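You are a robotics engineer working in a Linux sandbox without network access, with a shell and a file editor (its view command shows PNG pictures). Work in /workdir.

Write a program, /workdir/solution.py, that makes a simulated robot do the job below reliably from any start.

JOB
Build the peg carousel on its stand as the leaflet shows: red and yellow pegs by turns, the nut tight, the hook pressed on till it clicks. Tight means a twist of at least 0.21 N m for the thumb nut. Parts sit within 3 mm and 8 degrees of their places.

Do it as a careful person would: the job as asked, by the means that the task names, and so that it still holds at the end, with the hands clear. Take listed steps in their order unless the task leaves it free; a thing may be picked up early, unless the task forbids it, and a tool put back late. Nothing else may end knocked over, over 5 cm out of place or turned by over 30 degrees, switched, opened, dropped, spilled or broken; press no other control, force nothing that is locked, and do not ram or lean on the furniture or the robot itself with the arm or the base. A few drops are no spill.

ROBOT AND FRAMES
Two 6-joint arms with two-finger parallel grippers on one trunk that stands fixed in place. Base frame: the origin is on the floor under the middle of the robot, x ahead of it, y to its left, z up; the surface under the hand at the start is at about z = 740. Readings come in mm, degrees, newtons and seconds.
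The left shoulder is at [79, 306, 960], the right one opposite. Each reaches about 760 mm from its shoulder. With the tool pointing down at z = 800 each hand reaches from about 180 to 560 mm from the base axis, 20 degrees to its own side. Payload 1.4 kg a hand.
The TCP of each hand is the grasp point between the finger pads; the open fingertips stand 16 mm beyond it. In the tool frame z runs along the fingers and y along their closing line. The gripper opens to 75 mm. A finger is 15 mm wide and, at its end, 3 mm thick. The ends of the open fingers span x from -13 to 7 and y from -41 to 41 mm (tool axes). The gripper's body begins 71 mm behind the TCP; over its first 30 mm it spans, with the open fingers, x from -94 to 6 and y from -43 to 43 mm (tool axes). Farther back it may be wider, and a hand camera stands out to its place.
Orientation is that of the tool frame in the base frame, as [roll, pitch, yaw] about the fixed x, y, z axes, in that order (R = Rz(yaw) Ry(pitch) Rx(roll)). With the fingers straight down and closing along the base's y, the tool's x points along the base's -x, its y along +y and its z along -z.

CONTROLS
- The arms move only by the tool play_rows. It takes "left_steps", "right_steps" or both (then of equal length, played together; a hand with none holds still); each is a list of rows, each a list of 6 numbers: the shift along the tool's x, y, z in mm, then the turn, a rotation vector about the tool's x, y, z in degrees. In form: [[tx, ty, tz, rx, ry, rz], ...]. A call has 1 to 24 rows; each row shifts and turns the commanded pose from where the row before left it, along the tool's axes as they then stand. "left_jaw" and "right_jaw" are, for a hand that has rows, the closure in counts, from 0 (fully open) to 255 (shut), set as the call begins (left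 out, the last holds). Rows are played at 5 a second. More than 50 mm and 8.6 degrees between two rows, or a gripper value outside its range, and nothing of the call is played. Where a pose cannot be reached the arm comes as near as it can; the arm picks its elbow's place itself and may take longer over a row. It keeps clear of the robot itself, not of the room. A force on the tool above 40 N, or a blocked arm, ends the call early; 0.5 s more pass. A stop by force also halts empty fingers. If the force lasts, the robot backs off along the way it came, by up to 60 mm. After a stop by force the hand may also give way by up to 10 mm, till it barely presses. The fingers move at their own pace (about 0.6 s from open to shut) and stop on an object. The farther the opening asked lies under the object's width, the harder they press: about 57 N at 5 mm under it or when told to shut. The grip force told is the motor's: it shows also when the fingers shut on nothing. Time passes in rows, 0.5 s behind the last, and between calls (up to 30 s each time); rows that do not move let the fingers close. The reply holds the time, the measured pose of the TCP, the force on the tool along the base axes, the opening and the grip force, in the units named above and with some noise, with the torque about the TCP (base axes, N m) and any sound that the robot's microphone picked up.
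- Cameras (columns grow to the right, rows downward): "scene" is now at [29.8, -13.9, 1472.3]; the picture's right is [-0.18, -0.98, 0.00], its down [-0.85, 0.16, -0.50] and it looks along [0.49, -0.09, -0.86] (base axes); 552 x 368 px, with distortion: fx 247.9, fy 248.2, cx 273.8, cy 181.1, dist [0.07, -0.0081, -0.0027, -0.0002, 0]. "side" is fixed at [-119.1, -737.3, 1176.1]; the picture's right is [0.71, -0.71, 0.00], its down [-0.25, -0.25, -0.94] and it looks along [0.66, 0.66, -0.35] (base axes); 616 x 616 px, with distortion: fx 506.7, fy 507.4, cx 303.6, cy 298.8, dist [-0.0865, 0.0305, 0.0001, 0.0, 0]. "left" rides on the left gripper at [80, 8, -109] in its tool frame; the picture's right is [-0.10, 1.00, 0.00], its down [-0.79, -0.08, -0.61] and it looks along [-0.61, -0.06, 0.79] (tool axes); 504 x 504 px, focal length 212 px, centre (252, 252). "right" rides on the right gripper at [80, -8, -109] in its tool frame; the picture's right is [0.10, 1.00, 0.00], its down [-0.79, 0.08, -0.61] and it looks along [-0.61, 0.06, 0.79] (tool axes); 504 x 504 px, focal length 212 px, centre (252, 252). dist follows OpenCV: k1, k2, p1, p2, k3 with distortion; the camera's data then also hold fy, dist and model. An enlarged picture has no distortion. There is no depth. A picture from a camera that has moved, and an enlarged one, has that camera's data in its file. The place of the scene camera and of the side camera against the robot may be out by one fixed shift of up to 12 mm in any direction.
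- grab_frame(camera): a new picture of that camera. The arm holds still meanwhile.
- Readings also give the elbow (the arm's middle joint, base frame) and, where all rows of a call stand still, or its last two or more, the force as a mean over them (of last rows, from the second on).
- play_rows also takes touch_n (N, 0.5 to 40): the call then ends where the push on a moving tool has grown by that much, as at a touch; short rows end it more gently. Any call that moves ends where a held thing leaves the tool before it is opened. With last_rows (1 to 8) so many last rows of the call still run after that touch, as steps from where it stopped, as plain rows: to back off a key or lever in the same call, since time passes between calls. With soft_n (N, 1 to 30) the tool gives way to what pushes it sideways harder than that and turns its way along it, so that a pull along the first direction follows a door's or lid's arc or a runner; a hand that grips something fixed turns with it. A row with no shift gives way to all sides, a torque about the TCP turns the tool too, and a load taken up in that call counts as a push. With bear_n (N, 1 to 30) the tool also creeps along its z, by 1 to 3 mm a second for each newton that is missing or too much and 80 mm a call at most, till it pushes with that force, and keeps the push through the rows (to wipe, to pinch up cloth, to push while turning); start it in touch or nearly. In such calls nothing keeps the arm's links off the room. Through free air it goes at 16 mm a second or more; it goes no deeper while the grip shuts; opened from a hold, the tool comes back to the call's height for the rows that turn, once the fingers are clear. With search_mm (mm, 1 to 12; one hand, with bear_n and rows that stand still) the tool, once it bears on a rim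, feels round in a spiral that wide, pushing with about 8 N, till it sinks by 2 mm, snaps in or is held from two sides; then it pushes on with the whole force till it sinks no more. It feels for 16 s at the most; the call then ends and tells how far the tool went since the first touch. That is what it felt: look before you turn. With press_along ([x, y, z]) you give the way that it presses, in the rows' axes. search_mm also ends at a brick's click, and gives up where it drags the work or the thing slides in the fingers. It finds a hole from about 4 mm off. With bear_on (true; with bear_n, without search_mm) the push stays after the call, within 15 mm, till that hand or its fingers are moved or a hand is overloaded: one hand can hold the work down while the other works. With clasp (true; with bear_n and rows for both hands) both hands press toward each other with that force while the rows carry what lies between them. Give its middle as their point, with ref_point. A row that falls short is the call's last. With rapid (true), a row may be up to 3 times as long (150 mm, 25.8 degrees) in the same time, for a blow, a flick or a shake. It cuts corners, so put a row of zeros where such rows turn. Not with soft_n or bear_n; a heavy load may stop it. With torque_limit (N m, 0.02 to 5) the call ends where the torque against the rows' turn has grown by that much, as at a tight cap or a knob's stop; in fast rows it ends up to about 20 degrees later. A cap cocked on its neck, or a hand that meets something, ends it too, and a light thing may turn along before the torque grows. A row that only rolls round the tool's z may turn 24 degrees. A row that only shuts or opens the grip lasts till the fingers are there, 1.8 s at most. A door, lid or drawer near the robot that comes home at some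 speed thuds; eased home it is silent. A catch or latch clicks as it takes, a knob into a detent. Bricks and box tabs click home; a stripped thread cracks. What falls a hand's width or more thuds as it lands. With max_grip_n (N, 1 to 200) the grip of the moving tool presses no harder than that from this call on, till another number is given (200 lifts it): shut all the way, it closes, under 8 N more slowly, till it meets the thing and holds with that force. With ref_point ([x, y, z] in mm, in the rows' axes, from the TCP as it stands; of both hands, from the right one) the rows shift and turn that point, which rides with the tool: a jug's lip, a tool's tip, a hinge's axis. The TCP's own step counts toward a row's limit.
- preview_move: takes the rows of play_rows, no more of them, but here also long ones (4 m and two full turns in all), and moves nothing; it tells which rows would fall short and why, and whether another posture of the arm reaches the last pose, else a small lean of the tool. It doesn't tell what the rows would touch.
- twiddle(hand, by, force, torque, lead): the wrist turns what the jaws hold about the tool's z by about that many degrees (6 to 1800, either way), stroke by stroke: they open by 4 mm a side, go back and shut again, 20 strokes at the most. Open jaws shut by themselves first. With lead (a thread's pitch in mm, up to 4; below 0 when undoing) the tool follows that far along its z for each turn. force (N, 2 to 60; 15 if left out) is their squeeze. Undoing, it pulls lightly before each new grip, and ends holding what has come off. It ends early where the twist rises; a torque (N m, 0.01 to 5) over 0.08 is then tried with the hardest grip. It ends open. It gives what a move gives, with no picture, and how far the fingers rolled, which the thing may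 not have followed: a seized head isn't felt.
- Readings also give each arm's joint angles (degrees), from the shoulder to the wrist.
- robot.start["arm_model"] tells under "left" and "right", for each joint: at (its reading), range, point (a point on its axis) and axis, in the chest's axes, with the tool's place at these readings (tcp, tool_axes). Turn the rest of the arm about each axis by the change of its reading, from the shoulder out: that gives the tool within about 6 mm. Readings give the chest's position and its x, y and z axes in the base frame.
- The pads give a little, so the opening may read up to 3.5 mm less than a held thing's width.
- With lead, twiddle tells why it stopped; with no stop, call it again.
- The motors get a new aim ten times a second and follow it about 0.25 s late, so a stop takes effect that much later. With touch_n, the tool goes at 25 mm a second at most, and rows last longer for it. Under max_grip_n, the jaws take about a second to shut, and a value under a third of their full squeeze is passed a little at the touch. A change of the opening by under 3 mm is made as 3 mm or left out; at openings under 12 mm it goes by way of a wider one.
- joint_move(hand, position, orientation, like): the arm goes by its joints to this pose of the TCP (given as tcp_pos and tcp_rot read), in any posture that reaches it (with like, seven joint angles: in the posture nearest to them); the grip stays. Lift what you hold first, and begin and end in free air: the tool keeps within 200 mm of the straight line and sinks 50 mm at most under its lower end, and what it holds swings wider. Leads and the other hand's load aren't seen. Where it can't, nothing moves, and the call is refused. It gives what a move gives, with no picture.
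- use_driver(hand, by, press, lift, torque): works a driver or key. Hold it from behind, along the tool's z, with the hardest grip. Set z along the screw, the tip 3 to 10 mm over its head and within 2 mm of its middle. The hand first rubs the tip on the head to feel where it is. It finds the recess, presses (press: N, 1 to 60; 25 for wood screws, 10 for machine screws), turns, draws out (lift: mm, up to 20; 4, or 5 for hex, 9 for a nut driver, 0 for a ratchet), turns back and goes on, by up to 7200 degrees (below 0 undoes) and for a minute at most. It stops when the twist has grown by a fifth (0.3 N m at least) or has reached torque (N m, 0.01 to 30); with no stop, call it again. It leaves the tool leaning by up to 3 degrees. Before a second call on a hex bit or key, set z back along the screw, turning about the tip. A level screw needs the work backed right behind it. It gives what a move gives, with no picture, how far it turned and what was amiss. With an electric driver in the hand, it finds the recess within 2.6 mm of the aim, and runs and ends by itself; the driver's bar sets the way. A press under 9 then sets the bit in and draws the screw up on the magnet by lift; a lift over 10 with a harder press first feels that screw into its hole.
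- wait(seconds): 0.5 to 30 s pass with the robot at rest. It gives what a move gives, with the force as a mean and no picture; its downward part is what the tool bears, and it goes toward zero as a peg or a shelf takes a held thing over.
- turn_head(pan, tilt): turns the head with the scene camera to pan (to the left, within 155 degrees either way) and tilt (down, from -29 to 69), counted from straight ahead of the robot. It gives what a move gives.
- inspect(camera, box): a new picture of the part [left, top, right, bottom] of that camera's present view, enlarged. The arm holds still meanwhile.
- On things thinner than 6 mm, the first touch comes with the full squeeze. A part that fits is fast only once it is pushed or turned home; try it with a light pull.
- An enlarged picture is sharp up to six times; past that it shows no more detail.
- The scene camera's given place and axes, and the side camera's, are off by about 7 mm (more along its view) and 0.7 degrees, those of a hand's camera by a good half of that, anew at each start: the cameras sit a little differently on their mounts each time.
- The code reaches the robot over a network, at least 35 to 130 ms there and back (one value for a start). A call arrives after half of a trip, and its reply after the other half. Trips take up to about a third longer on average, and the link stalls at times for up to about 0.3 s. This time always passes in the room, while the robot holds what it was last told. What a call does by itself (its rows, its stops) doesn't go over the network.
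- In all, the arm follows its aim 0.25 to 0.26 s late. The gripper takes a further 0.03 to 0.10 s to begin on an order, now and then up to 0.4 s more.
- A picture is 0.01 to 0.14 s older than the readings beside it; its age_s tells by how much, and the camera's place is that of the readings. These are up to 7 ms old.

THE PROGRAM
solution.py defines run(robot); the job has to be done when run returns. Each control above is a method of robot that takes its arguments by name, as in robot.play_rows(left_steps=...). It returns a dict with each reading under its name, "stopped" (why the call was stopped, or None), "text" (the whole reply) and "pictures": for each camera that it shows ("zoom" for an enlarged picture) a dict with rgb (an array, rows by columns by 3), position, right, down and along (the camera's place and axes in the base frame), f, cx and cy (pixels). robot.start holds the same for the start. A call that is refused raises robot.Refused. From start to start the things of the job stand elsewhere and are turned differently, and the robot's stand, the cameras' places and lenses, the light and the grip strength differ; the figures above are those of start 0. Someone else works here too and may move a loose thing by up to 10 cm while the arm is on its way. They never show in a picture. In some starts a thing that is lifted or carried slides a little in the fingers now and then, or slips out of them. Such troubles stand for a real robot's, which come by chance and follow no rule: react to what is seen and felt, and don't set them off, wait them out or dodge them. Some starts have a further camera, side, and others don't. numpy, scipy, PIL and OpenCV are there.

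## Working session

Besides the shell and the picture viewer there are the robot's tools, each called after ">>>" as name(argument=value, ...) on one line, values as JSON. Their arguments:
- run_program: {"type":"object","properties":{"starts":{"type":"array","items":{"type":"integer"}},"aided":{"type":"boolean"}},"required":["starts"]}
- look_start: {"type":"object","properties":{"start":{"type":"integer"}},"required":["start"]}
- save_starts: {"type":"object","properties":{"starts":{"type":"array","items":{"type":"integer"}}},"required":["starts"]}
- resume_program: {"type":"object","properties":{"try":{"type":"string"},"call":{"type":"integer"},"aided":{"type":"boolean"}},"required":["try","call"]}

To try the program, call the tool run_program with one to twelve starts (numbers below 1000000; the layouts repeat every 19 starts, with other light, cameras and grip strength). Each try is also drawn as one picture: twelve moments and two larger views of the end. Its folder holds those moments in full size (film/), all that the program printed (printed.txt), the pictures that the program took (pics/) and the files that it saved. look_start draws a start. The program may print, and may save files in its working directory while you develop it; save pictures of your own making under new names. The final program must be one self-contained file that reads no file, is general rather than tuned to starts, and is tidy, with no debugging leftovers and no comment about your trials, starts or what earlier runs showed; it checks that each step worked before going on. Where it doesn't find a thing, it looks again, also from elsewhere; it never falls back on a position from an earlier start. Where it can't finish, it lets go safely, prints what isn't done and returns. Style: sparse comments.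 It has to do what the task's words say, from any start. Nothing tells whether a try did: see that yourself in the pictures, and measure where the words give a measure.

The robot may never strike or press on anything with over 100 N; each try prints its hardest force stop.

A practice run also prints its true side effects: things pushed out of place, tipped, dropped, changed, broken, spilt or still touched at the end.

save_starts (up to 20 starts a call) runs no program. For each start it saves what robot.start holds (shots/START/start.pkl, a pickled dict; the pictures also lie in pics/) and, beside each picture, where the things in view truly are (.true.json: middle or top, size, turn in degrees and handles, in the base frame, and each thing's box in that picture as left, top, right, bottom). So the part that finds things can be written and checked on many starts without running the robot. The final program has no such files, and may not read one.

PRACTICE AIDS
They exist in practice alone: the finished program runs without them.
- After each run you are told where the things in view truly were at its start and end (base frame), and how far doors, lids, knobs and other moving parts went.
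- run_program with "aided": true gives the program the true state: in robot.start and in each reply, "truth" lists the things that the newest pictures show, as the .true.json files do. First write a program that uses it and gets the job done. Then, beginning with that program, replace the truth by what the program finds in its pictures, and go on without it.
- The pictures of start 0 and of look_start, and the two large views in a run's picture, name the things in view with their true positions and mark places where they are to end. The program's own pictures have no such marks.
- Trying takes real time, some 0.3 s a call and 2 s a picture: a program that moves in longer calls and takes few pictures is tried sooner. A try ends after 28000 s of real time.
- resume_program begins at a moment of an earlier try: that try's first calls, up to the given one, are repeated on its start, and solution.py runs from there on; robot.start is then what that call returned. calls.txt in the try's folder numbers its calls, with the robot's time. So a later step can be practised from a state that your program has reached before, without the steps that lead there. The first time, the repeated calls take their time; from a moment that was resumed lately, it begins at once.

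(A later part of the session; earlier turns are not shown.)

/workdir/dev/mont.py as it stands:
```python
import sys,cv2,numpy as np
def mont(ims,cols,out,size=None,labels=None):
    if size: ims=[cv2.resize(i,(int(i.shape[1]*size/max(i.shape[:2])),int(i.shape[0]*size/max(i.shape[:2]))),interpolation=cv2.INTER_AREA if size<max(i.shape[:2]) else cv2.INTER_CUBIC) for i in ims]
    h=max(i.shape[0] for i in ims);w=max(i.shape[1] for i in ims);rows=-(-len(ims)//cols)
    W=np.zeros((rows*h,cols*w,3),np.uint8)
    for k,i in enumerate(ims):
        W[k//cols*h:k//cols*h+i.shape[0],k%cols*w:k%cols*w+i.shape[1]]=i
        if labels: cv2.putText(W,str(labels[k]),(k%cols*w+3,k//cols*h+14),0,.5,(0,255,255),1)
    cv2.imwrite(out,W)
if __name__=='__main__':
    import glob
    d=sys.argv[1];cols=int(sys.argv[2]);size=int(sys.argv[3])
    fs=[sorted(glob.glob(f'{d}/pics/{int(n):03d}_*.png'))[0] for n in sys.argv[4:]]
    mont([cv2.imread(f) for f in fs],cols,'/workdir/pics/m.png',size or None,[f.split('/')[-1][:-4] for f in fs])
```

```bash
cd /workdir; cat src/f_find.py src/g_room.py src/h_plan.py
```

```text
# ---------------------------------------------------------------- finding things in pictures

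ORIGIN, STILL = np.zeros(3), np.eye(4)
TABLE_HEIGHT, WORK_X, WORK_Y = 740.0, (-215.0, 300.0), (-530.0, 530.0)
COLOURS = {'arm': WHITE, 'red': RED, 'yellow': YELLOW, 'cover': TEAL, 'nut': BLACK, 'hook': TEAL}
COUNTS = {'cover': 1, 'hook': 1, 'red': 3, 'yellow': 3, 'nut': 1, 'arm': 6}


def resting(kind, R):
    """The pose in which a part turned by R has its middle over the origin and touches z = 0."""
    shape = SHAPES[kind]
    return pose(R, [*-(R @ shape.centre)[:2], -(shape.corners @ R[2]).min()])


def rest_poses(kind):
    """The ways in which a part lies on a flat top, each with the turn after which it looks the same."""
    upright, upturned = np.eye(3), rot(EX, 180)
    peg = [(upright, 180), (rot(EY, 96), 360), (rot(EX, 97), 360), (upturned, 180)]
    arm = [(rot(EY, slope) @ rot(EX, roll), 360) for roll, slope in ((0, 5.3), (90, -2.9), (-90, -2.9), (180, 0))]
    ways = {'arm': arm,
            'red': peg, 'yellow': peg, 'cover': [(upright, 1), (upturned, 1)], 'nut': [(upright, 1), (rot(EX, 90), 180)],
            'hook': [(upright, 360), (rot(EY, 96), 360), (rot(EY, -96), 360)]}[kind]
    return [(resting(kind, R), period) for R, period in ways]


RESTS = {kind: rest_poses(kind) for kind in SHAPES}


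def white_balance(view):
    mat = view.mat_colours()
    if len(mat) > 12:
        grey = np.median(mat, 0)
        view.balance(grey.mean() / grey)
    return view.gains


def blobs(mask, least):
    count, labels, stats, _ = cv2.connectedComponentsWithStats(mask.astype(np.uint8))
    return [(labels == n, stats[n]) for n in np.argsort(-stats[:, 4]) if n and stats[n, 4] >= least]


def disc(radius):
    return cv2.getStructuringElement(cv2.MORPH_ELLIPSE, (2 * int(radius) + 1,) * 2)


def find_kit(picture):
    """The kit's pose in the base frame from a wide picture."""
    camera, top = camera_pose(picture), TABLE_HEIGHT - TABLE_Z
    view = View(picture, camera)
    grey = view.image[(view.image.min(2) > 60) & (view.image.max(2) < 240)].mean(0)
    view.balance((grey.mean() / grey) ** 0.6)
    places = []
    teal = cv2.morphologyEx(cv2.morphologyEx(view.share(TEAL), cv2.MORPH_CLOSE, disc(2)), cv2.MORPH_OPEN, disc(view.f / 55))
    for mask, _ in blobs(teal > 0.4, 60):
        P = view.on_plane(np.argwhere(mask)[:, ::-1], top + HUB_TOP - 4)
        if np.hypot(*P.mean(0)[:2]) < 1000:
            places.append((np.abs(P.std(0)[:2] - 23).sum(), P.mean(0)))
    for yaw in sorted(range(-176, 180, 8), key=abs):
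        for _, place in sorted(places, key=lambda p: p[0])[:4]:
            view = View(picture, inv(pose(rot(EZ, yaw), [*place[:2], top])) @ camera)
            white_balance(view)
            centre = inv(view.T)[:3, 3]
            _, support, count = fit_camera(view, [(STAND, STILL), (HUB, STILL)], [], centre,
                                           [(view.T, spread(8, [0.7, 0.7, 6]))], [8, 5, 3, 2])
            if support > 0.5 and count > 150:
                kit = camera @ inv(view.T)
                return pose(rot(EZ, np.degrees(np.arctan2(kit[1, 0], kit[0, 0]))), kit[:3, 3])
    raise Trouble('the stand is not seen')


def mosaic(wide, tiles, f=1000.0):
    """Enlarged pictures joined into one, with the exposure of the wide picture."""
    spans = [(np.array([[0, 0], t['rgb'].shape[1::-1]]) - [t['cx'], t['cy']]) / t['f'] * f for t in tiles]
    low = np.min(spans, (0, 1))
    size = tuple(int(v) for v in np.max(spans, (0, 1)) - low)

    def laid(picture, image):
        s = f / picture['f']
        shift = (0.5 - np.array([picture['cx'], picture['cy']])) * s - low - 0.5
        return cv2.warpAffine(image, np.c_[np.eye(2) * s, shift], size).astype(np.float32)

    rough = laid(wide, wide['rgb'])
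    total, weight = rough * 1e-4, np.full(rough.shape[:2], 1e-4, np.float32)
    for tile in tiles:
        rows, columns = (np.minimum(np.arange(n), np.arange(n)[::-1]) for n in tile['rgb'].shape[:2])
        share = laid(tile, ramp(np.minimum.outer(rows, columns), 1, 26).astype(np.float32))
        image = laid(tile, tile['rgb'])
        a, b = rough[::3, ::3][share[::3, ::3] > 0.5], image[::3, ::3][share[::3, ::3] > 0.5]
        plain = (b.max(1) < 235) & (a.min(1) > 30)
        total += image * np.median(a[plain] / np.maximum(b[plain], 1), 0) * share[..., None]
        weight += share
    return dict(wide, rgb=total / weight[..., None], f=f, cx=-low[0], cy=-low[1])


def outline_on_table(view, mask):
    return view.on_plane(cv2.convexHull(cv2.findNonZero(mask.astype(np.uint8)))[:, 0], TABLE_Z)


def area_mask(view, x, y, z):
    return silhouette(view, Shape([Solid(block(x, y, z), PLAIN)], step=100), STILL) > 0


def find_clutter(view):
    """The leaflet and other large things on the table as rough solids."""
    px = view.f / np.linalg.norm(view.T[:3, 3])
    table = area_mask(view, (WORK_X[0] + 15, 450), (-590, 590), (TABLE_Z, TABLE_Z + 1))
    table &= ~area_mask(view, MAT_X, MAT_Y, (TABLE_Z, 0))
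    plain = np.median(view.image[table], 0)
    tint = np.linalg.norm(unit(view.image) - unit(plain), axis=2)
    card = cv2.morphologyEx(((view.share(WHITE) > 0.5) & table).astype(np.uint8), cv2.MORPH_CLOSE, disc(3 * px))
    for contour in cv2.findContours(card, cv2.RETR_EXTERNAL, cv2.CHAIN_APPROX_SIMPLE)[0]:
        cv2.drawContours(card, [contour], -1, 1, -1)
    solids, covered = [], np.zeros_like(card)
    for mask, _ in blobs(cv2.morphologyEx(card, cv2.MORPH_OPEN, np.ones((int(28 * px),) * 2, np.uint8)), 5000 * px * px):
        P = outline_on_table(view, mask)
        sides = np.roll(P, -1, 0) - P
        n = np.argmax(np.linalg.norm(sides, axis=1) * ((P + sides / 2)[:, 0] < P[:, 0].mean()))
        along = unit(sides[n])
        back = np.cross(along, EZ) * np.sign(along[1])
        reach = (P[np.abs((P - P[n]) @ back) < 25] - P[n]) @ along
        solids.append(Solid([P[n] + along * a + back * b + EZ * z for a in (reach.min() - 4, reach.max() + 4)
                             for b, z in ((-5, 0), (150, 0), (150, 270), (55, 270))], PLAIN))
        cv2.fillConvexPoly(covered, cv2.convexHull(cv2.findNonZero(mask.astype(np.uint8))), 1)
    other = ((tint > 0.13) & (view.share(TEAL) < 0.1) & table & (covered == 0)).astype(np.uint8)
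    other = cv2.morphologyEx(cv2.morphologyEx(other, cv2.MORPH_CLOSE, disc(3 * px)), cv2.MORPH_OPEN, disc(16 * px))
    for mask, _ in blobs(other, 3000 * px * px):
        P = outline_on_table(view, mask)
        solids.append(Solid(np.r_[P, P.mean(0) + 0.85 * (P - P.mean(0)) + 110 * EZ], PLAIN))
    return solids


def out_of_bounds(view, clutter):
    """The pixels that show neither the work area nor what lies in it."""
    uv = np.mgrid[:view.w:3, :view.h:3].T
    P = np.array([view.on_plane(uv.reshape(-1, 2), z) for z in (TABLE_Z, 40)])
    away = ((P[..., :2] < [WORK_X[0], WORK_Y[0]]) | (P[..., :2] > [WORK_X[1], WORK_Y[1]])).any(2).all(0)
    away |= view.blocked(apply(inv(view.T), P[0])) | np.any([s.hides(P[0], view.T[:3, 3], 2.0) for s in clutter], 0)
    return cv2.resize(away.reshape(uv.shape[:2]).astype(np.uint8), (view.w, view.h)) > 0


class Part:
    """A part: its pose (None while it is held), other poses that it may have, and its place on the carousel."""

    def __init__(self, kind, T):
        self.kind, self.shape, self.T, self.lay = kind, SHAPES[kind], T, T
        self.place, self.fast, self.moves, self.passed = None, False, 0, False
        self.rivals, self.spots = [], np.zeros((0, 4, 4))

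    @property
    def body(self):
        return self.shape, self.T

    @property
    def centre(self):
        return apply(self.T, self.shape.centre)


def evidence(view, colour, ignored):
    """Per pixel: 1 for this colour, -1 for background, near 0 for what may hide a part."""
    share = view.share(colour)
    hiding = np.max([view.share(c) for c in (WOOD, TEAL, RED, YELLOW, WHITE) if c != colour], 0)
    return np.where(ignored, -0.15, share - (1 - share) * (1 - 0.85 * hiding)).astype(np.float32)


def window(view, centre, radius):
    """Corner and size of the part of the view that shows a ball, and the pixels to a millimetre there."""
    C = apply(inv(view.T), centre)
    px = view.f / max(C[2], 30)
    half = radius * px * np.linalg.norm(C) / max(C[2], 30)
    low = np.clip(view.project(C) - half, 0, [view.w - 2, view.h - 2]).astype(int)
    high = np.clip(view.project(C) + half, low + 2, [view.w, view.h]).astype(int)
    return low, high - low, px


def covered(view, weight, shape, T):
    """The sum and the mean of the evidence under a part's outline."""
    low, size, _ = window(view, apply(T, shape.centre), shape.radius + 2)
    mask = silhouette(view, shape, T, low, tuple(size[::-1])) > 0
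    values = weight[low[1]:low[1] + size[1], low[0]:low[0] + size[0]][mask]
    return values.sum(), values.mean() if len(values) else -1.0


def guesses(view, kind, weight, pixel, level=0.0, slopes=(-11, 0, 9)):
    """Poses that rest at a level near a pixel and whose outlines cover the most evidence, the best first."""
    shape, spot, found = SHAPES[kind], view.on_plane(pixel, level + 10), []
    low, size, px = window(view, spot, 2 * shape.radius + 15)
    scale = min(1.0, 0.6 / px)
    patch = cv2.resize(weight[low[1]:low[1] + size[1], low[0]:low[0] + size[0]], None, fx=scale, fy=scale,
                       interpolation=cv2.INTER_AREA)
    rests = RESTS[kind]
    if kind == 'arm':
        rests = [(resting(kind, rot(EY, slope) @ T[:3, :3]), period) for T, period in rests for slope in slopes]
    for way, (rest, period) in enumerate(rests):
        height = apply(rest, shape.centre)[2] + level
        middle = view.on_plane(pixel, height)
        for yaw in range(0, period, 5 if kind == 'arm' else 10):
            T = pose(rot(EZ, yaw), [*middle[:2], level]) @ rest
            mask = silhouette(view, shape, T, low, patch.shape, scale)
            x, y, w, h = cv2.boundingRect(mask)
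            if w:
                _, best, _, at = cv2.minMaxLoc(cv2.matchTemplate(patch, mask[y:y + h, x:x + w].astype(np.float32), cv2.TM_CCORR))
                moved = view.on_plane(view.pixel(middle) + (np.array(at) - [x, y]) / scale, height)
                found.append((best, way, yaw, shifted(T, moved - middle)))
    found.sort(key=lambda f: -f[0])
    kept = []
    for f in found:
        if f[0] > 0.6 * found[0][0] and all(f[1] != g[1] or abs(wrap(f[2] - g[2])) > 20 for g in kept):
            kept.append(f)
    return [f[3] for f in kept[:10]]


def floor_height(P):
    on_mat = (P[..., 0] > MAT_X[0]) & (P[..., 0] < MAT_X[1]) & (np.abs(P[..., 1]) < MAT_Y[1])
    return np.where(on_mat, 0.0, TABLE_Z)


def to_rest(shape, T, ray, supports):
    """Slide a part along the line of sight until it lies on something. Returns the pose and whether it does."""
    steps = np.arange(-24, 25, 0.5)
    P = apply(T, shape.P[::3]) + steps[:, None, None] * ray
    room = (P[..., 2] - floor_height(P)).min(1)
    for other, X in supports:
        if np.linalg.norm(apply(X, other.centre) - apply(T, shape.centre)) < other.radius + shape.radius + 24:
            Q = apply(inv(X), P)
            for s in other.solids:
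                near = ((Q > s.low - 1) & (Q < s.high + 1)).all(-1)
                depth = np.full(near.shape, 9.0)
                depth[near] = s.depth(Q[near]) + 7 * other.halo
                room = np.minimum(room, depth.min(1))
    n = np.flatnonzero(room >= min(room.max() - 0.2, -0.4))[-1]
    return shifted(T, steps[n] * ray), n < len(steps) - 1


def nearest_twin(kind, T, like):
    """Of the poses that look the same as T, the one nearest to another."""
    twins = {'arm': [0], 'hook': [0], 'red': [0, 180], 'yellow': [0, 180]}.get(kind, np.arange(360))
    twins = T @ pose(rot(EZ, np.array(twins, float)))
    return twins[np.einsum('nij,ij->n', twins[:, :3, :3], like[:3, :3]).argmax()]


def judged(view, kind, weight, start, others, likely=1.0, settle=True):
    """Fit a lying part from a starting pose. Returns its worth, the mean evidence, the edge support and the pose."""
    shape = SHAPES[kind]
    reaches = np.clip(np.array([5, 3, 2]) * window(view, apply(start, shape.centre), 1)[2], 2.5, 24)
    T = fit_body([view], shape, start, [(start, spread([8, 8, 1], [3, 3, 10]))], reaches[:2], others)[0]
    if settle:
        T, borne = to_rest(shape, T, unit(apply(T, shape.centre) - view.T[:3, 3]), others)
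        likely *= (0.8 if T[2, 2] < -0.5 else 1.0) * (1.0 if borne else 0.5)
    T, _, support = fit_body([view], shape, T, [(T, spread([8, 8, 2.5], 6))], reaches[1:], others)
    area, mean = covered(view, weight, shape, T)
    return max(area, 0) * (0.5 + support[:2].sum()) * likely, mean, support[0], T


def find_parts(view, kind, count, known, ignored, hints=()):
    """Up to count more parts of a kind, besides the known bodies, outside the ignored pixels."""
    shape, colour, found = SHAPES[kind], COLOURS[kind], []
    px = view.f / np.linalg.norm(view.T[:3, 3])
    ignored = ignored.copy()

    def explain(other, T):
        ignored[cv2.dilate(silhouette(view, other, T), disc(1.5 * px + 0.5)) > 0] = True

    for other, T in known:
        if (other.colour == colour).any():
            explain(other, T)
    tried = np.zeros_like(ignored)
    for _ in range(count + 6):
        weight = evidence(view, colour, ignored)
        solid = cv2.morphologyEx(((weight > 0.7) & ~tried).astype(np.uint8), cv2.MORPH_OPEN, disc(1.5 * px))
        spots = blobs(solid, 25 * px * px)
        if not spots or len(found) >= count:
            break
        mask, others = spots[0][0], list(known) + [p.body for p in found]
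        pixel = np.argwhere(mask).mean(0)[::-1]
        starts = guesses(view, kind, weight, pixel)
        if np.hypot(*view.on_plane(pixel, HUB_TOP + 15)[:2]) < 150:
            starts += guesses(view, kind, weight, pixel, HUB_TOP + 6)[:5]
        fits = [judged(view, kind, weight, T, others) for T in starts]
        fits += [judged(view, kind, weight, T, others, 1.05, False) for T in hints
                 if np.linalg.norm(view.pixel(apply(T, shape.centre)) - pixel) < shape.radius * px]
        if kind == 'arm' and max((f[2] for f in fits), default=0) < 0.7:
            fits += [judged(view, kind, weight, T, others, 0.9) for T in guesses(view, kind, weight, pixel, 0, (-45, -28, 24, 42))]
        fits.sort(key=lambda f: -f[0])
        if fits and fits[0][1] > 0.25 and fits[0][2] > (0.65 if kind == 'nut' else 0.5):
            part = Part(kind, fits[0][3])
            part.seen = fits[0][1:3]  #DBG
            for worth, _, _, T in fits:
                if worth > 0.78 * fits[0][0] and all(np.dot(gap(nearest_twin(kind, T, X), X), [1, 0.4]) > 7 for X in [part.T] + part.rivals):
                    part.rivals.append(T)
            found.append(part)
            explain(*part.body)
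        else:
            tried |= mask
    return found


# ---------------------------------------------------------------- room to move

class Field:
    """The distance to some convex pieces, kept on a grid."""

    def __init__(self, solids, step, reach=22.0):
        self.step = step
        self.low = np.min([s.low for s in solids], 0) - reach - step
        self.size = ((np.max([s.high for s in solids], 0) + reach + step - self.low) / step).astype(int) + 2
        self.grid = np.full(self.size, reach, np.float32)
        for s in solids:
            a, b = self.cell(s.low - reach), self.cell(s.high + reach) + 1
            P = np.moveaxis(np.mgrid[a[0]:b[0], a[1]:b[1], a[2]:b[2]], 0, -1) * step + self.low
            outside = np.linalg.norm(P - np.clip(P, s.low, s.high), axis=-1)
            depth = np.array([s.depth(layer) for layer in P])
            part = self.grid[a[0]:b[0], a[1]:b[1], a[2]:b[2]]
            np.minimum(part, np.where(outside > 0, np.maximum(depth, outside), depth), out=part)
        self.grid[self.grid >= reach] = 99

    def cell(self, P):
        return np.clip((P - self.low.astype(np.float32)) / np.float32(self.step) + 0.5, 0, self.size - 1.0).astype(np.int32)

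    def at(self, P):
        i = self.cell(P)
        return self.grid[i[..., 0], i[..., 1], i[..., 2]]


def skin(solids, spacing):
    """Points spread over the edges and faces of convex pieces."""
    edges, faces = [], []
    for s in solids:
        for i, j, *_ in s.edges:
            edges.append(np.linspace(s.points[i], s.points[j], int(np.linalg.norm(s.points[i] - s.points[j]) / spacing * 2) + 2))
        P = np.stack(np.meshgrid(*(np.arange(a + spacing / 2, b, 1.5 * spacing) for a, b in zip(s.low, s.high))), -1).reshape(-1, 3)
        out = P @ s.planes[:, :3].T + s.planes[:, 3]
        near = np.flatnonzero((out.max(1) < 0) & (out.max(1) > -1.5 * spacing))
        faces.append(P[near] - out[near].max(1)[:, None] * s.planes[out[near].argmax(1), :3])
    P = np.concatenate([s.points for s in solids] + edges + faces)
    return P[np.unique(np.floor(P / spacing), axis=0, return_index=True)[1]]


FINGER_FIELD, BODY_FIELD = Field(FINGERS[1].solids, 1.0), Field(PALM.solids + CAMERA.solids, 3.0, 30.0)
SIGHT = Solid(np.r_[block((12, 18), (-5, 5), (-30, -22)), block((72, 78), (-5, 5), (-150, -105))], PLAIN)
SIGHT_FIELD = Field([SIGHT], 3.0, 6.0)
FIELDS = {kind: Field(shape.solids, 1.0, 16.0) for kind, shape in SHAPES.items()}
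SKINS = {shape: skin(shape.solids, 3.5 if shape in (STAND, HUB) else 2.5) for shape in (STAND, HUB, *SHAPES.values())}
FINGER_SKIN, BODY_SKIN = skin(FINGERS[1].solids, 4.0), skin(PALM.solids + CAMERA.solids, 10.0)
FINGER_CORNERS, BODY_CORNERS = FINGERS[1].corners, np.r_[PALM.corners, CAMERA.corners]
PLATFORM, MAST = block((-100, 155), (-440, 440), (700, 895)), Solid(block((-100, 45), (-90, 90), (895, 1400)), PLAIN)
BODY_MARGIN = 5.0


def both_fingers(P, opening):
    P = P + np.multiply.outer(np.asarray(opening, float) / 2, EY)[..., None, :]
    return np.concatenate([P, P * [1, -1, 1]], -2)


def least(field, T, cloud, corners, fold=None):
    """For each pose of a field, its least distance to a cloud of points (x, y, z, margin)."""
    if not len(T):
        return np.zeros(0)
    span = apply(T, corners).reshape(-1, 3)
    cloud = cloud[((cloud[:, :3] > span.min(0) - 25) & (cloud[:, :3] < span.max(0) + 25)).all(1)].astype(np.float32)
    room, back = np.full(len(T), 99.0), inv(T).astype(np.float32)
    if len(cloud):
        chunk = max(1, 200000 // len(cloud))
        for n in range(0, len(T), chunk):
            P = cloud[:, :3] @ np.swapaxes(back[n:n + chunk, :3, :3], 1, 2) + back[n:n + chunk, None, :3, 3]
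            if fold is not None:
                P[..., 1] = np.abs(P[..., 1]) - fold[n:n + chunk, None]
            room[n:n + chunk] = (field.at(P) - cloud[:, 3]).min(1)
    return room


def gripper_room(T, opening, cloud):
    """The gripper's least distance to a cloud, for each of its poses."""
    half = np.broadcast_to(np.asarray(opening, np.float32) / 2, len(T))
    return np.minimum(least(FINGER_FIELD, T, cloud, both_fingers(FINGER_CORNERS, 2 * half.max(initial=0)), half),
                      least(BODY_FIELD, T, cloud[::2], BODY_CORNERS) - BODY_MARGIN)


def part_room(kind, T, cloud):
    return least(FIELDS[kind], T, cloud, block(*zip(SHAPES[kind].low, SHAPES[kind].high)))


def floor_room(T, opening):
    """The gripper's height over the mat or the table."""
    P = np.concatenate([apply(T, both_fingers(FINGER_CORNERS, np.broadcast_to(opening, len(T)))),
                        apply(T, BODY_CORNERS) - BODY_MARGIN * EZ], 1)
    return (P[..., 2] - floor_height(P)).min(1)


def marked(P, margin=0.0):
    return np.c_[P, np.full(len(P), margin)]


def cloud_of(bodies, margin=0.0):
    return marked(np.concatenate([apply(T, SKINS[shape]) for shape, T in bodies]), margin)


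def gripper_cloud(T, opening):
    return np.r_[marked(apply(T, both_fingers(FINGER_SKIN, opening)), 1.0), marked(apply(T, BODY_SKIN), 5.0)]


class World:
    """What is known of the things on the table, in the kit frame."""

    def __init__(self, kit, clutter):
        self.parts, self.hub = [], STILL.copy()
        self.standing = [apply(kit, solid.points) for solid in clutter] + [PLATFORM]
        self.move_kit(kit)

    def move_kit(self, kit):
        """Take the kit to have this pose in the base frame."""
        self.kit, self.clutter = kit, [Solid(apply(inv(kit), points), PLAIN) for points in self.standing]
        rim = np.concatenate([np.linspace(a, b, 120) for a, b in zip(*(np.roll(rectangle(MAT_X, MAT_Y, 0), n, 0) for n in (0, 1)))])
        self.fixed = np.r_[cloud_of([(STAND, STILL)]), marked(rim, -1.0), marked(skin(self.clutter, 12.0), 8.0)]

    def bodies(self, *without):
        return [(STAND, STILL), (HUB, self.hub)] + [p.body for p in self.parts if p not in without and p.T is not None]

    def loose(self):
        return [p for p in self.parts if not p.place and p.T is not None]

    def built(self):
        return self.bodies(*self.loose())

    def cloud(self, *without):
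        loose = [cloud_of([p.body], 0.0 if p.place else 1.5) for p in self.parts if p not in without and p.T is not None]
        return np.concatenate([self.fixed, cloud_of([(HUB, self.hub)])] + loose)

    def move_hub(self, T):
        for p in self.parts:
            if p.place:
                p.T = T @ inv(self.hub) @ p.T
        self.hub = T

    def wrist_room(self, hand, q):
        """The room that the wrist's motors and the forearm have from large things."""
        P = link_points(hand, q)[..., :5, :].reshape(-1, 3)
        room = [MAST.depth(P)] + [s.depth(apply(inv(self.kit), P)) for s in self.clutter]
        return np.min(room, 0).reshape(*q.shape[:-1], 5).min(-1) - 45


# ---------------------------------------------------------------- grasps and places

LOOK_BACK, NOTHING, NEVER = 55.0, np.zeros((0, 4)), np.inf
DOWN = np.diag([-1.0, 1, -1])
# A sure grasp will do to fit a part, an interim one only to move it, and in a rough one the part turns as the fingers close.
SURE, INTERIM, ROUGH = range(3)
PAD = np.stack(np.meshgrid(np.linspace(-1, 1, 9), np.linspace(-1, 1, 9)), -1).reshape(-1, 2)


def grip_patches(kind):
    """Where a part can be pinched: middle, closing axis, width, long axis, half sizes, a good pad area, cost, grade."""
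    around = rot(EZ, np.arange(0.0, 180, 15)) @ EX
    if kind == 'arm':
        return ([((x, 0, 5.8), axis, width, EX, (18, 5.2), 170, abs(x - 36) / 100, grade)
                 for x in (8, 24, 36, 48, 62) for axis, width, grade in ((EY, 12, SURE), (EZ, 11.6, INTERIM))]
                + [((94.5, 0, 4), EY, 21.6, EX, (13, 3.6), 110, 0.7, INTERIM), ((0, 0, -5.5), EX, 15.4, EY, (3.5, 4), 45, 1.2, INTERIM)]
                + [((94.5, y, 4), EZ, 8, EX, (13, 2.4), 55, 0.9, INTERIM) for y in (-8.4, 8.4)]
                + [((x, 0, 5.8), rot(EX, a) @ EY, 16.2, EX, (18, 1.5), 40, 1.0, ROUGH)
                   for x in (14, 36, 60) for a in (18, 28, 38, 52, 62, 72, -18, -28, -38, -52, -62, -72)])
    if kind == 'cover':
        return [((0, 0, 9.3), axis, 30, EZ, (6, 3), 55, 0, SURE) for axis in around]
    if kind == 'nut':
        return ([((0, 0, 5.4), axis, 29, EZ, (5.3, 3), 50, 0, SURE) for axis in around]
                + [((0, 0, 5.4), EZ, 10.7, EX, (10, 10), 100, 0.5, INTERIM)])
    if kind == 'hook':
        spokes = rot(EX, np.array([-12.5, 12.5, 37.5, 62.5, 87.5, 112.5, 137.5, 162.5, 187.5])) @ EY
        return ([((0, 0, 9), axis, 20, EZ, (8.5, 3), 70, 0, SURE) for axis in around]
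                + [((0, 0, 74), EX, 7.3, EY, (8, 3), 80, 0.3, SURE), ((0, 5, 34), EX, 7.3, EZ, (9, 4), 80, 0.6, SURE)]
                + [(55.1 * EZ + 19.4 * s, s, 7.6, np.cross(EX, s), (4, 2), 30, 0.9, INTERIM) for s in spokes]
                + [(55.1 * EZ, s, 46, np.cross(EX, s), (4, 2), 30, 0.8, INTERIM) for s in spokes[:2]])
    return [((0, 0, 7), EX, 17, EZ, (6, 9), 100, 0, SURE), ((0, 0, 7), EY, 21, EZ, (6, 7), 100, 0, SURE),
            ((0, 0, -16), EY, 10, EZ, (12, 8), 120, 0.4, INTERIM), ((0, 0, -36), EY, 10, EZ, (10, 6), 100, 0.5, INTERIM),
            ((0, 0, -16), EX, 17, EZ, (12, 5), 100, 0.5, INTERIM), ((0, 0, -32), EX, 16, EZ, (8, 5), 90, 0.7, INTERIM)]


def backed(T, distance):
    return shifted(T, -np.asarray(distance, float)[..., None] * T[..., :3, 2])


def unlike(poses, T):
    """How far each of some tool poses is from another; 1 is clearly another grasp."""
    turn = (3 - np.einsum('nij,ij->n', poses[:, :3, :3], T[:3, :3])) / 0.3
    return np.sqrt(np.maximum(turn, 0) + (np.linalg.norm(poses[:, :3, 3] - T[:3, 3], axis=1) / 18) ** 2)


class Grasps:
    """Tool poses in a part's frame, each with the part's width there, a cost for a poor hold and a grade."""

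    def __init__(self, T, width, cost, grade):
        self.T, self.width, self.cost, self.grade = T, width, cost, grade

    @classmethod
    def of(cls, kind):
        rows = []
        for middle, axis, width, long, half, good, cost, grade in grip_patches(kind):
            patch = middle + (PAD * half) @ [long, np.cross(axis, long)]
            for y in (axis, -axis):
                R = rot(y, np.arange(0, 360, 2.5 if kind == 'cover' else 7.5)) @ np.c_[np.cross(y, long), y, long]
                for depth in (1.5, 4.0, 7.0, 10.5):
                    T = pose(R, middle - R @ [1 - 0.3 * depth, 0, TIP - depth])
                    P = apply(inv(T), patch)
                    inside = np.minimum(np.minimum(TIP - P[..., 2], 7 - P[..., 0]), P[..., 0] + 5 + 0.87 * (TIP - P[..., 2]))
                    share = ramp(inside, -0.5, 1.5).mean(1) * 4 * half[0] * half[1] / good
                    costs = np.where(share > 0.35, cost + 3 * np.maximum(1 - share, 0) ** 2, NEVER)
                    rows.append((T, np.full(len(T), float(width)), costs, np.full(len(T), grade)))
        grasps = cls(*map(np.concatenate, zip(*rows)))
        grasps, own = grasps[np.isfinite(grasps.cost)], marked(SKINS[SHAPES[kind]][::2])
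        if kind == 'arm':
            own = np.r_[own, own[own[:, 0] > 79] - [4, 0, 0, 0]]
        for back, extra in ((0, 0), (0, 8), (20, 8), (40, 8)):
            grasps = grasps[gripper_room(backed(grasps.T, back), grasps.width + extra, own) > extra * 0.3 - 0.8]
        return grasps

    def __getitem__(self, k):
        return Grasps(self.T[k], self.width[k], self.cost[k], self.grade[k])

    def __len__(self):
        return len(self.cost)

    def with_grip(self, T, width, grade):
        """These grasps and, as the last, one as it has turned out."""
        return Grasps(np.r_[self.T, [T]], np.r_[self.width, width], np.r_[self.cost, 9.0], np.r_[self.grade, grade])

    def varied(self, costs, count):
        """Hands and grasps that are cheap and unlike each other."""
        costs = costs.copy()
        for _ in range(count):
            h, g = np.unravel_index(costs.argmin(), costs.shape)
            if not np.isfinite(costs[h, g]):
                return
            yield h, g
            costs[h, unlike(self.T, self.T[g]) < 1] = NEVER


GRASPS = {kind: Grasps.of(kind) for kind in SHAPES if kind != 'yellow'}
GRASPS['yellow'] = GRASPS['red']


def places(kind):
    """The places of a kind of part on the hub: a name and the poses that count as the same."""
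    def spun(p, step, phase=0):
        return pose(rot(EZ, np.arange(0.0, 360, step) + phase), p)

    if kind == 'arm':
        return {('arm', a): spun(rot(EZ, a) @ [SOCKET_RADIUS, 0, HUB_TOP], 360, a) for a in SPOKES}
    if kind in PEGS:
        return {(kind, a): spun(rot(EZ, a) @ [EYE_RADIUS, 0, HUB_TOP + 8], 180, a) for a in SPOKES[kind == 'yellow'::2]}
    return {(kind, 0): spun([0, 0, STACK[kind]], 20)}


PEGS = ('red', 'yellow')
STEPS = (('arm',), ('cover',), ('nut',), ('hook',), PEGS)
EYE_RADIUS, STACK = 122.7, {'cover': 73.1, 'nut': 88.4, 'hook': 101.3}
HOVER = {'arm': 22.0, 'red': 64.0, 'yellow': 64.0, 'cover': 50.0, 'nut': 35.0, 'hook': 26.0}
PLACES = {kind: places(kind) for kind in SHAPES}
# A peg may slide the last bit into its eye by itself.
DROPS = {kind: (0.0, 5.0, 11.0) if kind in PEGS else (0.0,) for kind in SHAPES}


def carousel(kind):
    """The cloud of what may be built by the time a kind of part has its turn."""
    last = next(n for n, step in enumerate(STEPS) if kind in step)
    kinds = [k for step in STEPS[:last + 1] for k in step if k != kind or len(PLACES[k]) > 1]
    return cloud_of([(SHAPES[k], poses[0]) for k in kinds for poses in PLACES[k].values()], 1.0)


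CAROUSELS = {kind: carousel(kind) for kind in SHAPES}
```

```bash
cd /workdir; for s in 26 30 33 35 37 20 21 24 34 28 27 23; do echo "== $s: $(grep -c 'does not come up' runs/030_start$s/out.txt) nocome, $(grep -c 'missed a part' runs/030_start$s/out.txt) missed, $(grep -c 'do not get round' runs/030_start$s/out.txt) round, $(grep -c TROUBLE runs/030_start$s/out.txt) troubles"; done; grep -h -B3 'does not come up' runs/030_start*/out.txt | grep ' lift' | cut -c1-150 | head -60
```

```text
== 26: 3 nocome, 14 missed, 0 round, 20 troubles
== 30: 4 nocome, 0 missed, 1 round, 5 troubles
== 33: 0 nocome, 0 missed, 0 round, 0 troubles
== 35: 4 nocome, 0 missed, 0 round, 5 troubles
== 37: 0 nocome, 0 missed, 0 round, 37 troubles
== 20: 1 nocome, 0 missed, 0 round, 1 troubles
== 21: 2 nocome, 0 missed, 0 round, 2 troubles
== 24: 7 nocome, 0 missed, 6 round, 14 troubles
== 34: 2 nocome, 0 missed, 0 round, 3 troubles
== 28: 2 nocome, 0 missed, 1 round, 4 troubles
== 27: 3 nocome, 0 missed, 0 round, 13 troubles
== 23: 6 nocome, 0 missed, 0 round, 7 troubles
443 716s lift [ -4.08   1.19 -10.94   0.34   1.21   0.08] [ 3.1 -0.9 -2.6] 
890 1321s lift [-1.73  3.19 -8.08  0.95  0.51  0.04] [ 0.   0.2 -2.4] 
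1079 1600s lift [-0.76  1.82 -9.02  0.62  0.23 -0.04] [ 0.1  1.  -1.5] 
379 719s lift [-1.2  -2.64 -7.68 -0.72  0.3   0.06] [ 2.5  6.3 -2.6] 
436 808s lift [ -3.51  -0.72 -10.09  -0.21   1.     0.01] [-2.5 -0.8 -2.3] 
678 1179s lift [-3.55 -0.06 -6.63 -0.01  1.06  0.  ] [-1.   0.5 -2.9] 
1197 1886s lift [-0.2   0.84 -7.31  0.64  0.28  0.12] [ 0.4  0.5 -2. ] 
1222 1922s lift [-1.31  1.87 -6.11  0.7   0.5   0.  ] [-1.9  1.2 -2. ] 
1223 1924s lift [ -1.46   2.   -11.55   0.71   0.54   0.05] [-3.7  3.5 -1.3] 
1260 1973s lift [-1.45  2.92 -9.28  0.83  0.42  0.08] [ 0.4  1.  -2.3] 
492 806s lift [-0.94 -1.59 -7.01 -0.55  0.49 -0.26] [ 5.2  0.6 -2.5] 
575 903s lift [-4.79 -0.88 -7.45 -0.23  1.23  0.01] [ 5.6  2.1 -3.5] 
621 958s lift [ -4.76  -0.48 -10.19  -0.18   1.52   0.07] [-3.  -0.6 -2.1] 
703 1056s lift [-2.06 -0.3  -6.21 -0.11  0.92 -0.04] [ 7.1  0.4 -3.3] 
704 1057s lift [-5.2  -0.08 -8.58  0.    1.36  0.09] [ 2.7  0.4 -1.5] 
784 1151s lift [ -3.99  -0.72 -10.33  -0.26   1.34   0.05] [-4.  -1.1 -2.4] 
828 1204s lift [-2.26 -2.01 -9.3  -0.66  0.92 -0.42] [-3.   0.5 -1.1] 
944 1356s lift [-3.06  1.93 -7.47  0.45  0.89 -0.08] [-0.6 -0.5 -2.3] 
796 1306s lift [-3.82 -0.68 -9.31 -0.23  1.3  -0.01] [ 0.1  0.1 -2.7] 
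821 1340s lift [-4.   -0.29 -9.51 -0.1   1.15  0.06] [-2.4 -0.6 -1.2] 
851 1379s lift [-2.56 -0.62 -7.16 -0.15  0.56 -0.  ] [ 3.9  0.7 -3.5] 
283 506s lift [-1.82 -0.8  -0.85  0.09  0.2   0.18] [-6.5  2.7  0. ] 
286 511s lift [-27.33   0.61 -49.72   0.19   6.29   1.79] [ 3.  -2.4 -0.6] 
448 827s lift [-4.1  -0.43 -9.06  0.37  1.06 -0.15] [-0.2 -0.4 -3.3] 
703 1380s lift [-0.68  0.45 -2.3   0.14  0.18  0.13] [-5.9  0.  -0.6] 
704 1382s lift [-13.92   1.76 -20.88   1.61   3.4   -0.2 ] [-7.5  0.1 -2.4] 
631 1038s lift [-3.72 -0.23 -9.31 -0.07  1.09  0.  ] [-4.1 -1.4 -2.9] 
1182 1822s lift [-1.14  2.78 -9.52  1.12  0.43 -0.03] [ 1.4 -1.9 -2.2] 
322 539s lift [-1.76 -2.88 -7.31 -0.78  0.46  0.02] [ 0.7  1.7 -2.6] 
411 660s lift [-3.06 -0.22 -8.13 -0.07  1.1  -0.03] [ 3.2 -0.4 -2.3] 
441 693s lift [-4.56 -0.39 -9.28 -0.1   1.13  0.08] [ 6.2  1.5 -3. ] 
968 1403s lift [ 0.08  1.9  -6.96  0.69  0.28 -0.01] [ 0.  -0.5 -1.9] 
421 684s lift [ -3.55  -0.55 -11.85  -0.21   1.18   0.08] [-0.9  0.5 -2.2] 
467 737s lift [ -4.27  -0.48 -11.65  -0.14   1.33  -0.01] [ 3.5  0.4 -2.8] 
299 498s lift [-2.48 -0.23 -7.39 -0.08  0.84 -0.  ] [-0.7  0.  -1.3] 
463 741s lift [-4.88  0.01 -9.72 -0.02  1.56  0.  ] [-3.2  0.2 -1.8] 
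491 776s lift [-3.34  0.31 -7.6   0.12  1.18 -0.03] [ 0.   0.4 -2.5] 
1131 1702s lift [-0.61  1.41 -7.6   0.47  0.16 -0.05] [ 0.4  1.1 -2.2] 
```

```bash
cd /workdir; cat dev/xp.py | head -80; cat dev/t4.py | head -60; cat dev/ctx.sh
```

```text
import pickle, traceback
np.set_printoptions(precision=2, suppress=True, linewidth=200)
_T0, LIMIT = time.time(), 9999
_LOG = {'f': None, 'n': 0, 'rig': None}


def note(*a, view=None, bodies=(), views=()):
    if _LOG['f'] is None:
        _LOG['f'] = open('out.txt', 'w')
    tag = ''
    for view in [view] * (view is not None) + list(views):
        _LOG['n'] += 1
        tag += ' [v%03d]' % _LOG['n']
        im = np.clip(view.rgb, 0, 255).astype(np.uint8)[..., ::-1].copy()
        names = {id(s): k for k, s in dict(SHAPES, STAND=STAND, HUB=HUB, PALM=PALM, F1=FINGERS[1], F0=FINGERS[-1], CAMERA=CAMERA).items()}
        pickle.dump(dict(jpg=cv2.imencode('.jpg', im, [1, 96])[1], f=view.f, c=view.c, T=view.T, gains=view.gains,
                         blind=[(names[id(s)], T) for s, T in view.blind], others=[(names[id(s)], T) for s, T in view.others],
                         world=[(names[id(s)], T) for s, T in _LOG['w'].world.bodies()] if _LOG['w'].world else [], bodies=[(names[id(s)], T) for s, T in bodies]),
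                    open('v%03d.pkl' % _LOG['n'], 'wb'))
    rig = _LOG['rig']
    print('%d %.0fs' % (rig.count, getattr(rig, 'last', {}).get('time_s', 0)) if rig else '', *a, tag, file=_LOG['f'], flush=True)


_call = Rig.call


def _counted(self, name, **k):
    _LOG['rig'] = self
    self.count = getattr(self, 'count', 0) + 1
    t0 = time.time()
    r = _call(self, name, **k)
    if 'c' not in _LOG:
        _LOG['c'] = open('calls.pkl', 'wb')
    pickle.dump(dict(n=self.count, name=name, k=k, t0=t0, t1=time.time(), aim={h: a.aim for h, a in self.arms.items()},
                     r={a: b for a, b in r.items() if a != 'pictures'}), _LOG['c'])
    _LOG['c'].flush()
    if 'left_tcp_pos' in r:
        self.last = r
    odd = [l for l in r.get('text', '').split('\n') if any(x in l.lower() for x in ('sound', 'click', 'thud', 'short', 'crack', 'hear'))]
    if r.get('stopped') or odd:
        note('!!', name, r.get('stopped'), odd)
    return r


Rig.call = _counted


def save_state(w):
    st = dict(kit=w.rig.kit, frame=w.frame, scene=(w.scene.T, w.scene.gains), hub=w.world.hub, clutter=[s.points for s in w.world.clutter[:-1]],
              parts=[dict((k, v) for k, v in p.__dict__.items() if k != 'shape') for p in w.world.parts], count=w.rig.count, failed=w.planner.failed,
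              reply={k: v for k, v in w.rig.last.items() if k != 'pictures'},
              extra={k: v for k, v in w.__dict__.items() if isinstance(v, (int, float, bool, str, set, np.ndarray))},
              arms={h: dict(cal=a.cal.__dict__, held=w.world.parts.index(a.held) if a.held else None,
                            rest={k: v for k, v in a.__dict__.items() if k not in ('cal', 'held', 'rig')}) for h, a in w.arms.items()})
    pickle.dump(st, open('state%04d.pkl' % w.rig.count, 'wb'))
    note('STATE', w.rig.count, 'real %.0f' % (time.time() - _T0))
    if time.time() - _T0 > LIMIT:
        raise TimeoutError


def load_state(cls, robot, st):
    class Fake:
        start = dict(st['reply'], pictures={h: dict(right=EX, down=EY, along=EZ, position=ORIGIN, f=1, cx=1, cy=1, rgb=np.zeros((2, 2, 3))) for h in HANDS + ('scene',)})
    w = cls(Fake)
    w.rig.robot, w.rig.kit, w.frame, w.rig.count, w.rig.last = robot, st['kit'], st['frame'], st['count'], st['reply']
    w.__dict__.update(st['extra'])
    w.scene = type('S', (), dict(T=st['scene'][0], gains=st['scene'][1]))
    w.world = World(st['kit'], [Solid(p, PLAIN) for p in st['clutter']])
    w.world.hub = st['hub']
    w.head = st['kit'] @ w.scene.T if w.head is None else w.head
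    w.planner = Planner(w.arms, w.world)
    w.planner.failed = st['failed']
    _LOG['w'] = w
    for d in st['parts']:
        p = Part(d['kind'], STILL)
        p.__dict__.update(d)
        w.world.parts.append(p)
    for h, d in st['arms'].items():
exec(open('/workdir/dev/lib.py').read())
_n=note
exec(open('/workdir/dev/xp.py').read().replace("Rig.call = _counted",""))
def note(*a,**k): print(*a)
def loaded(d,n):
    return load_state(Builder,None,pickle.load(open(f'{d}/state{n:04d}.pkl','rb')))
if __name__=='__main__':
  w=loaded(rundir(1,24),int(sys.argv[1]))
  part=[p for p in w.world.parts if p.place][-1]
  for arm in w.arms.values():
    points=apply(part.T,SKINS[part.shape][::20])
    rays = POSTS @ arm.mount[:3, :3] @ GAZE
    n = np.repeat(np.flatnonzero((rays[:, 2] < -0.22) & (rays[:, 2] > -0.75)), 3)
    rays, distance = rays[n], np.resize([280.0, 360, 450], len(n))
    eyes = points.mean(0) - rays * distance[:, None]
    q, margin = arm.joints(pose(POSTS[n], eyes - POSTS[n] @ arm.mount[:3, 3]))
    links = link_points(arm.hand, q)[:, 2:]
    a=margin>6;b=a&((links[..., 0] > 230) | (np.abs(links[..., 1]) > 280)).all(1)
    print(arm.hand,arm.q,len(n),a.sum(),b.sum())
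    Q=q[b];T=arm.tool(Q);other=w.other(arm)
    cloud=np.r_[w.world.cloud(),gripper_cloud(other.tool(),other.width)]
    apart = np.linalg.norm(link_points(arm.hand, Q)[:, :, None] - link_points(other.hand, other.q), axis=-1).min((1, 2))
    for name,r in dict(g=gripper_room(T, arm.width, cloud), f=floor_room(T, arm.width), w=w.world.wrist_room(arm.hand, Q), a=(apart - 120) / 2).items(): print('  ',name,(r>19).sum(),np.percentile(r,[10,50,90]) if len(r) else '')
#!/bin/bash
# ctx.sh RUN START CALL before after [filter]
awk -v a=$(($3-$4)) -v b=$(($3+$5)) '($1>=a && $1<=b)' /workdir/runs/$1_start$2/out.txt | grep -vE "${6:-STATE|shows|travel|hub \[}" | cut -c1-${W:-200}
```

```bash
cd /workdir; cat dev/lib.py | head -30; cat dev/c.py; grep -n -B2 -A3 ' lift ' runs/029_start7/out.txt | head -5; ls runs | grep 029 | tr '\n' ' '
```

```text
import glob,pickle,sys,json,os
for _f in sorted(glob.glob('/workdir/src/[a-y]_*.py')): exec(compile(open(_f).read(),_f,'exec'))
sys.path.insert(0,'/workdir/dev')
from mont import mont
np.set_printoptions(precision=2,suppress=True,linewidth=170)
I4=np.eye(4)
def draw(v,items,up=1,col=(255,0,255),others=()):
    im=cv2.resize(v.rgb[...,::-1].copy(),None,fx=up,fy=up,interpolation=cv2.INTER_CUBIC)
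    for sh,T in items:
        k,_=visible_edges(v,sh,T,list(others)+[b for b in getattr(v,'world',()) if not (b[0] is sh and np.abs(b[1]-T).max()<12)],900)
        for p in v.pixel(apply(T,sh.P[k])): cv2.circle(im,tuple(np.int32(np.round(((p+.5)*up-.5)*16))),10,col,-1,cv2.LINE_AA,4)
    return im
def pics(run):
    L=pickle.load(open(f'/workdir/runs/{run}/log.pkl','rb'));out=[];last=L[0][2]
    for n,(name,k,r) in enumerate(L):
        if 'left_tcp_pos' in r: last=r
        if name in('inspect','grab_frame'): out.append((n,name,k['camera'],list(r['pictures'].values())[0],last))
    return out,L[0][2]
def load(s):
    o=pickle.load(open(sorted(glob.glob(f'/workdir/runs/01[12]_start{s}/out.pkl'))[-1],'rb'));K=find_kit(o['all'])
    m=mosaic(o['all'],[t for b,t in o['tiles']]);v=View(m,inv(K)@camera_pose(m));g=white_balance(v)
    H,sup,c=fit_camera(v,[(STAND,I4),(HUB,I4)],[],inv(v.T)[:3,3],[(v.T,spread(8,1))],[10,6,3,2,2])
    return o,K,v,sup
HUBS={0:(560,-100),1:(510,-100),8:(510,-100),2:(560,0),9:(560,0),12:(560,0),16:(560,0),3:(510,0),4:(510,50),6:(510,50),7:(510,50),11:(510,50),5:(460,200),10:(510,-50),18:(510,-50),13:(510,100),14:(560,-50),15:(510,150),17:(410,250)}
NAMES={'carousel arm':'arm','hub cover':'cover','red hanging peg':'red','yellow hanging peg':'yellow','thumb nut':'nut','swivel hook':'hook'}
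def survey(s):
    o,K,v,sup=load(s);sol,cov=find_clutter(v)
    ign=cov|~area_mask(v,WORK_X,WORK_Y,(TABLE_Z,40))
    known=[(STAND,I4),(HUB,I4)];parts=[]
    for kind in ('cover','hook','red','yellow','nut','arm'):
# c.py START[:RUN] first last : joint aims and readings per call
exec(open('/workdir/dev/lib.py').read().replace("'/workdir/src/[a-y]_*.py'","'/workdir/src/[a-b]_*.py'").replace("SH=dict","#"))
a=sys.argv[1].split(':');C=calls(rundir(a[0],int(a[1]) if len(a)>1 else None));prev=None
for c in C:
    if 'left_tcp_pos' not in c['r']: continue
    for h in HANDS:
        if h+'_steps' in c['k'] and int(sys.argv[2])<=c['n']<=int(sys.argv[3]):
            q=ik(h,read_pose(c['r'],h))[0];aim=ik(h,c['aim'][h])[0];p=prev or c
            print(c['n'],h[0],len(c['k'][h+'_steps']),'daim',aim-ik(h,p['aim'][h])[0],'dq',q-ik(h,read_pose(p['r'],h))[0],'lag',aim-q,'F',c['r'][h+'_contact_force'],c['r'][h+'_width'],q.round() if c['n']==int(sys.argv[2]) else '')
    prev=c
029_start0 029_start10 029_start11 029_start12 029_start13 029_start17 029_start3 029_start4 029_start6 029_start7 029_start8 029_start9 
```

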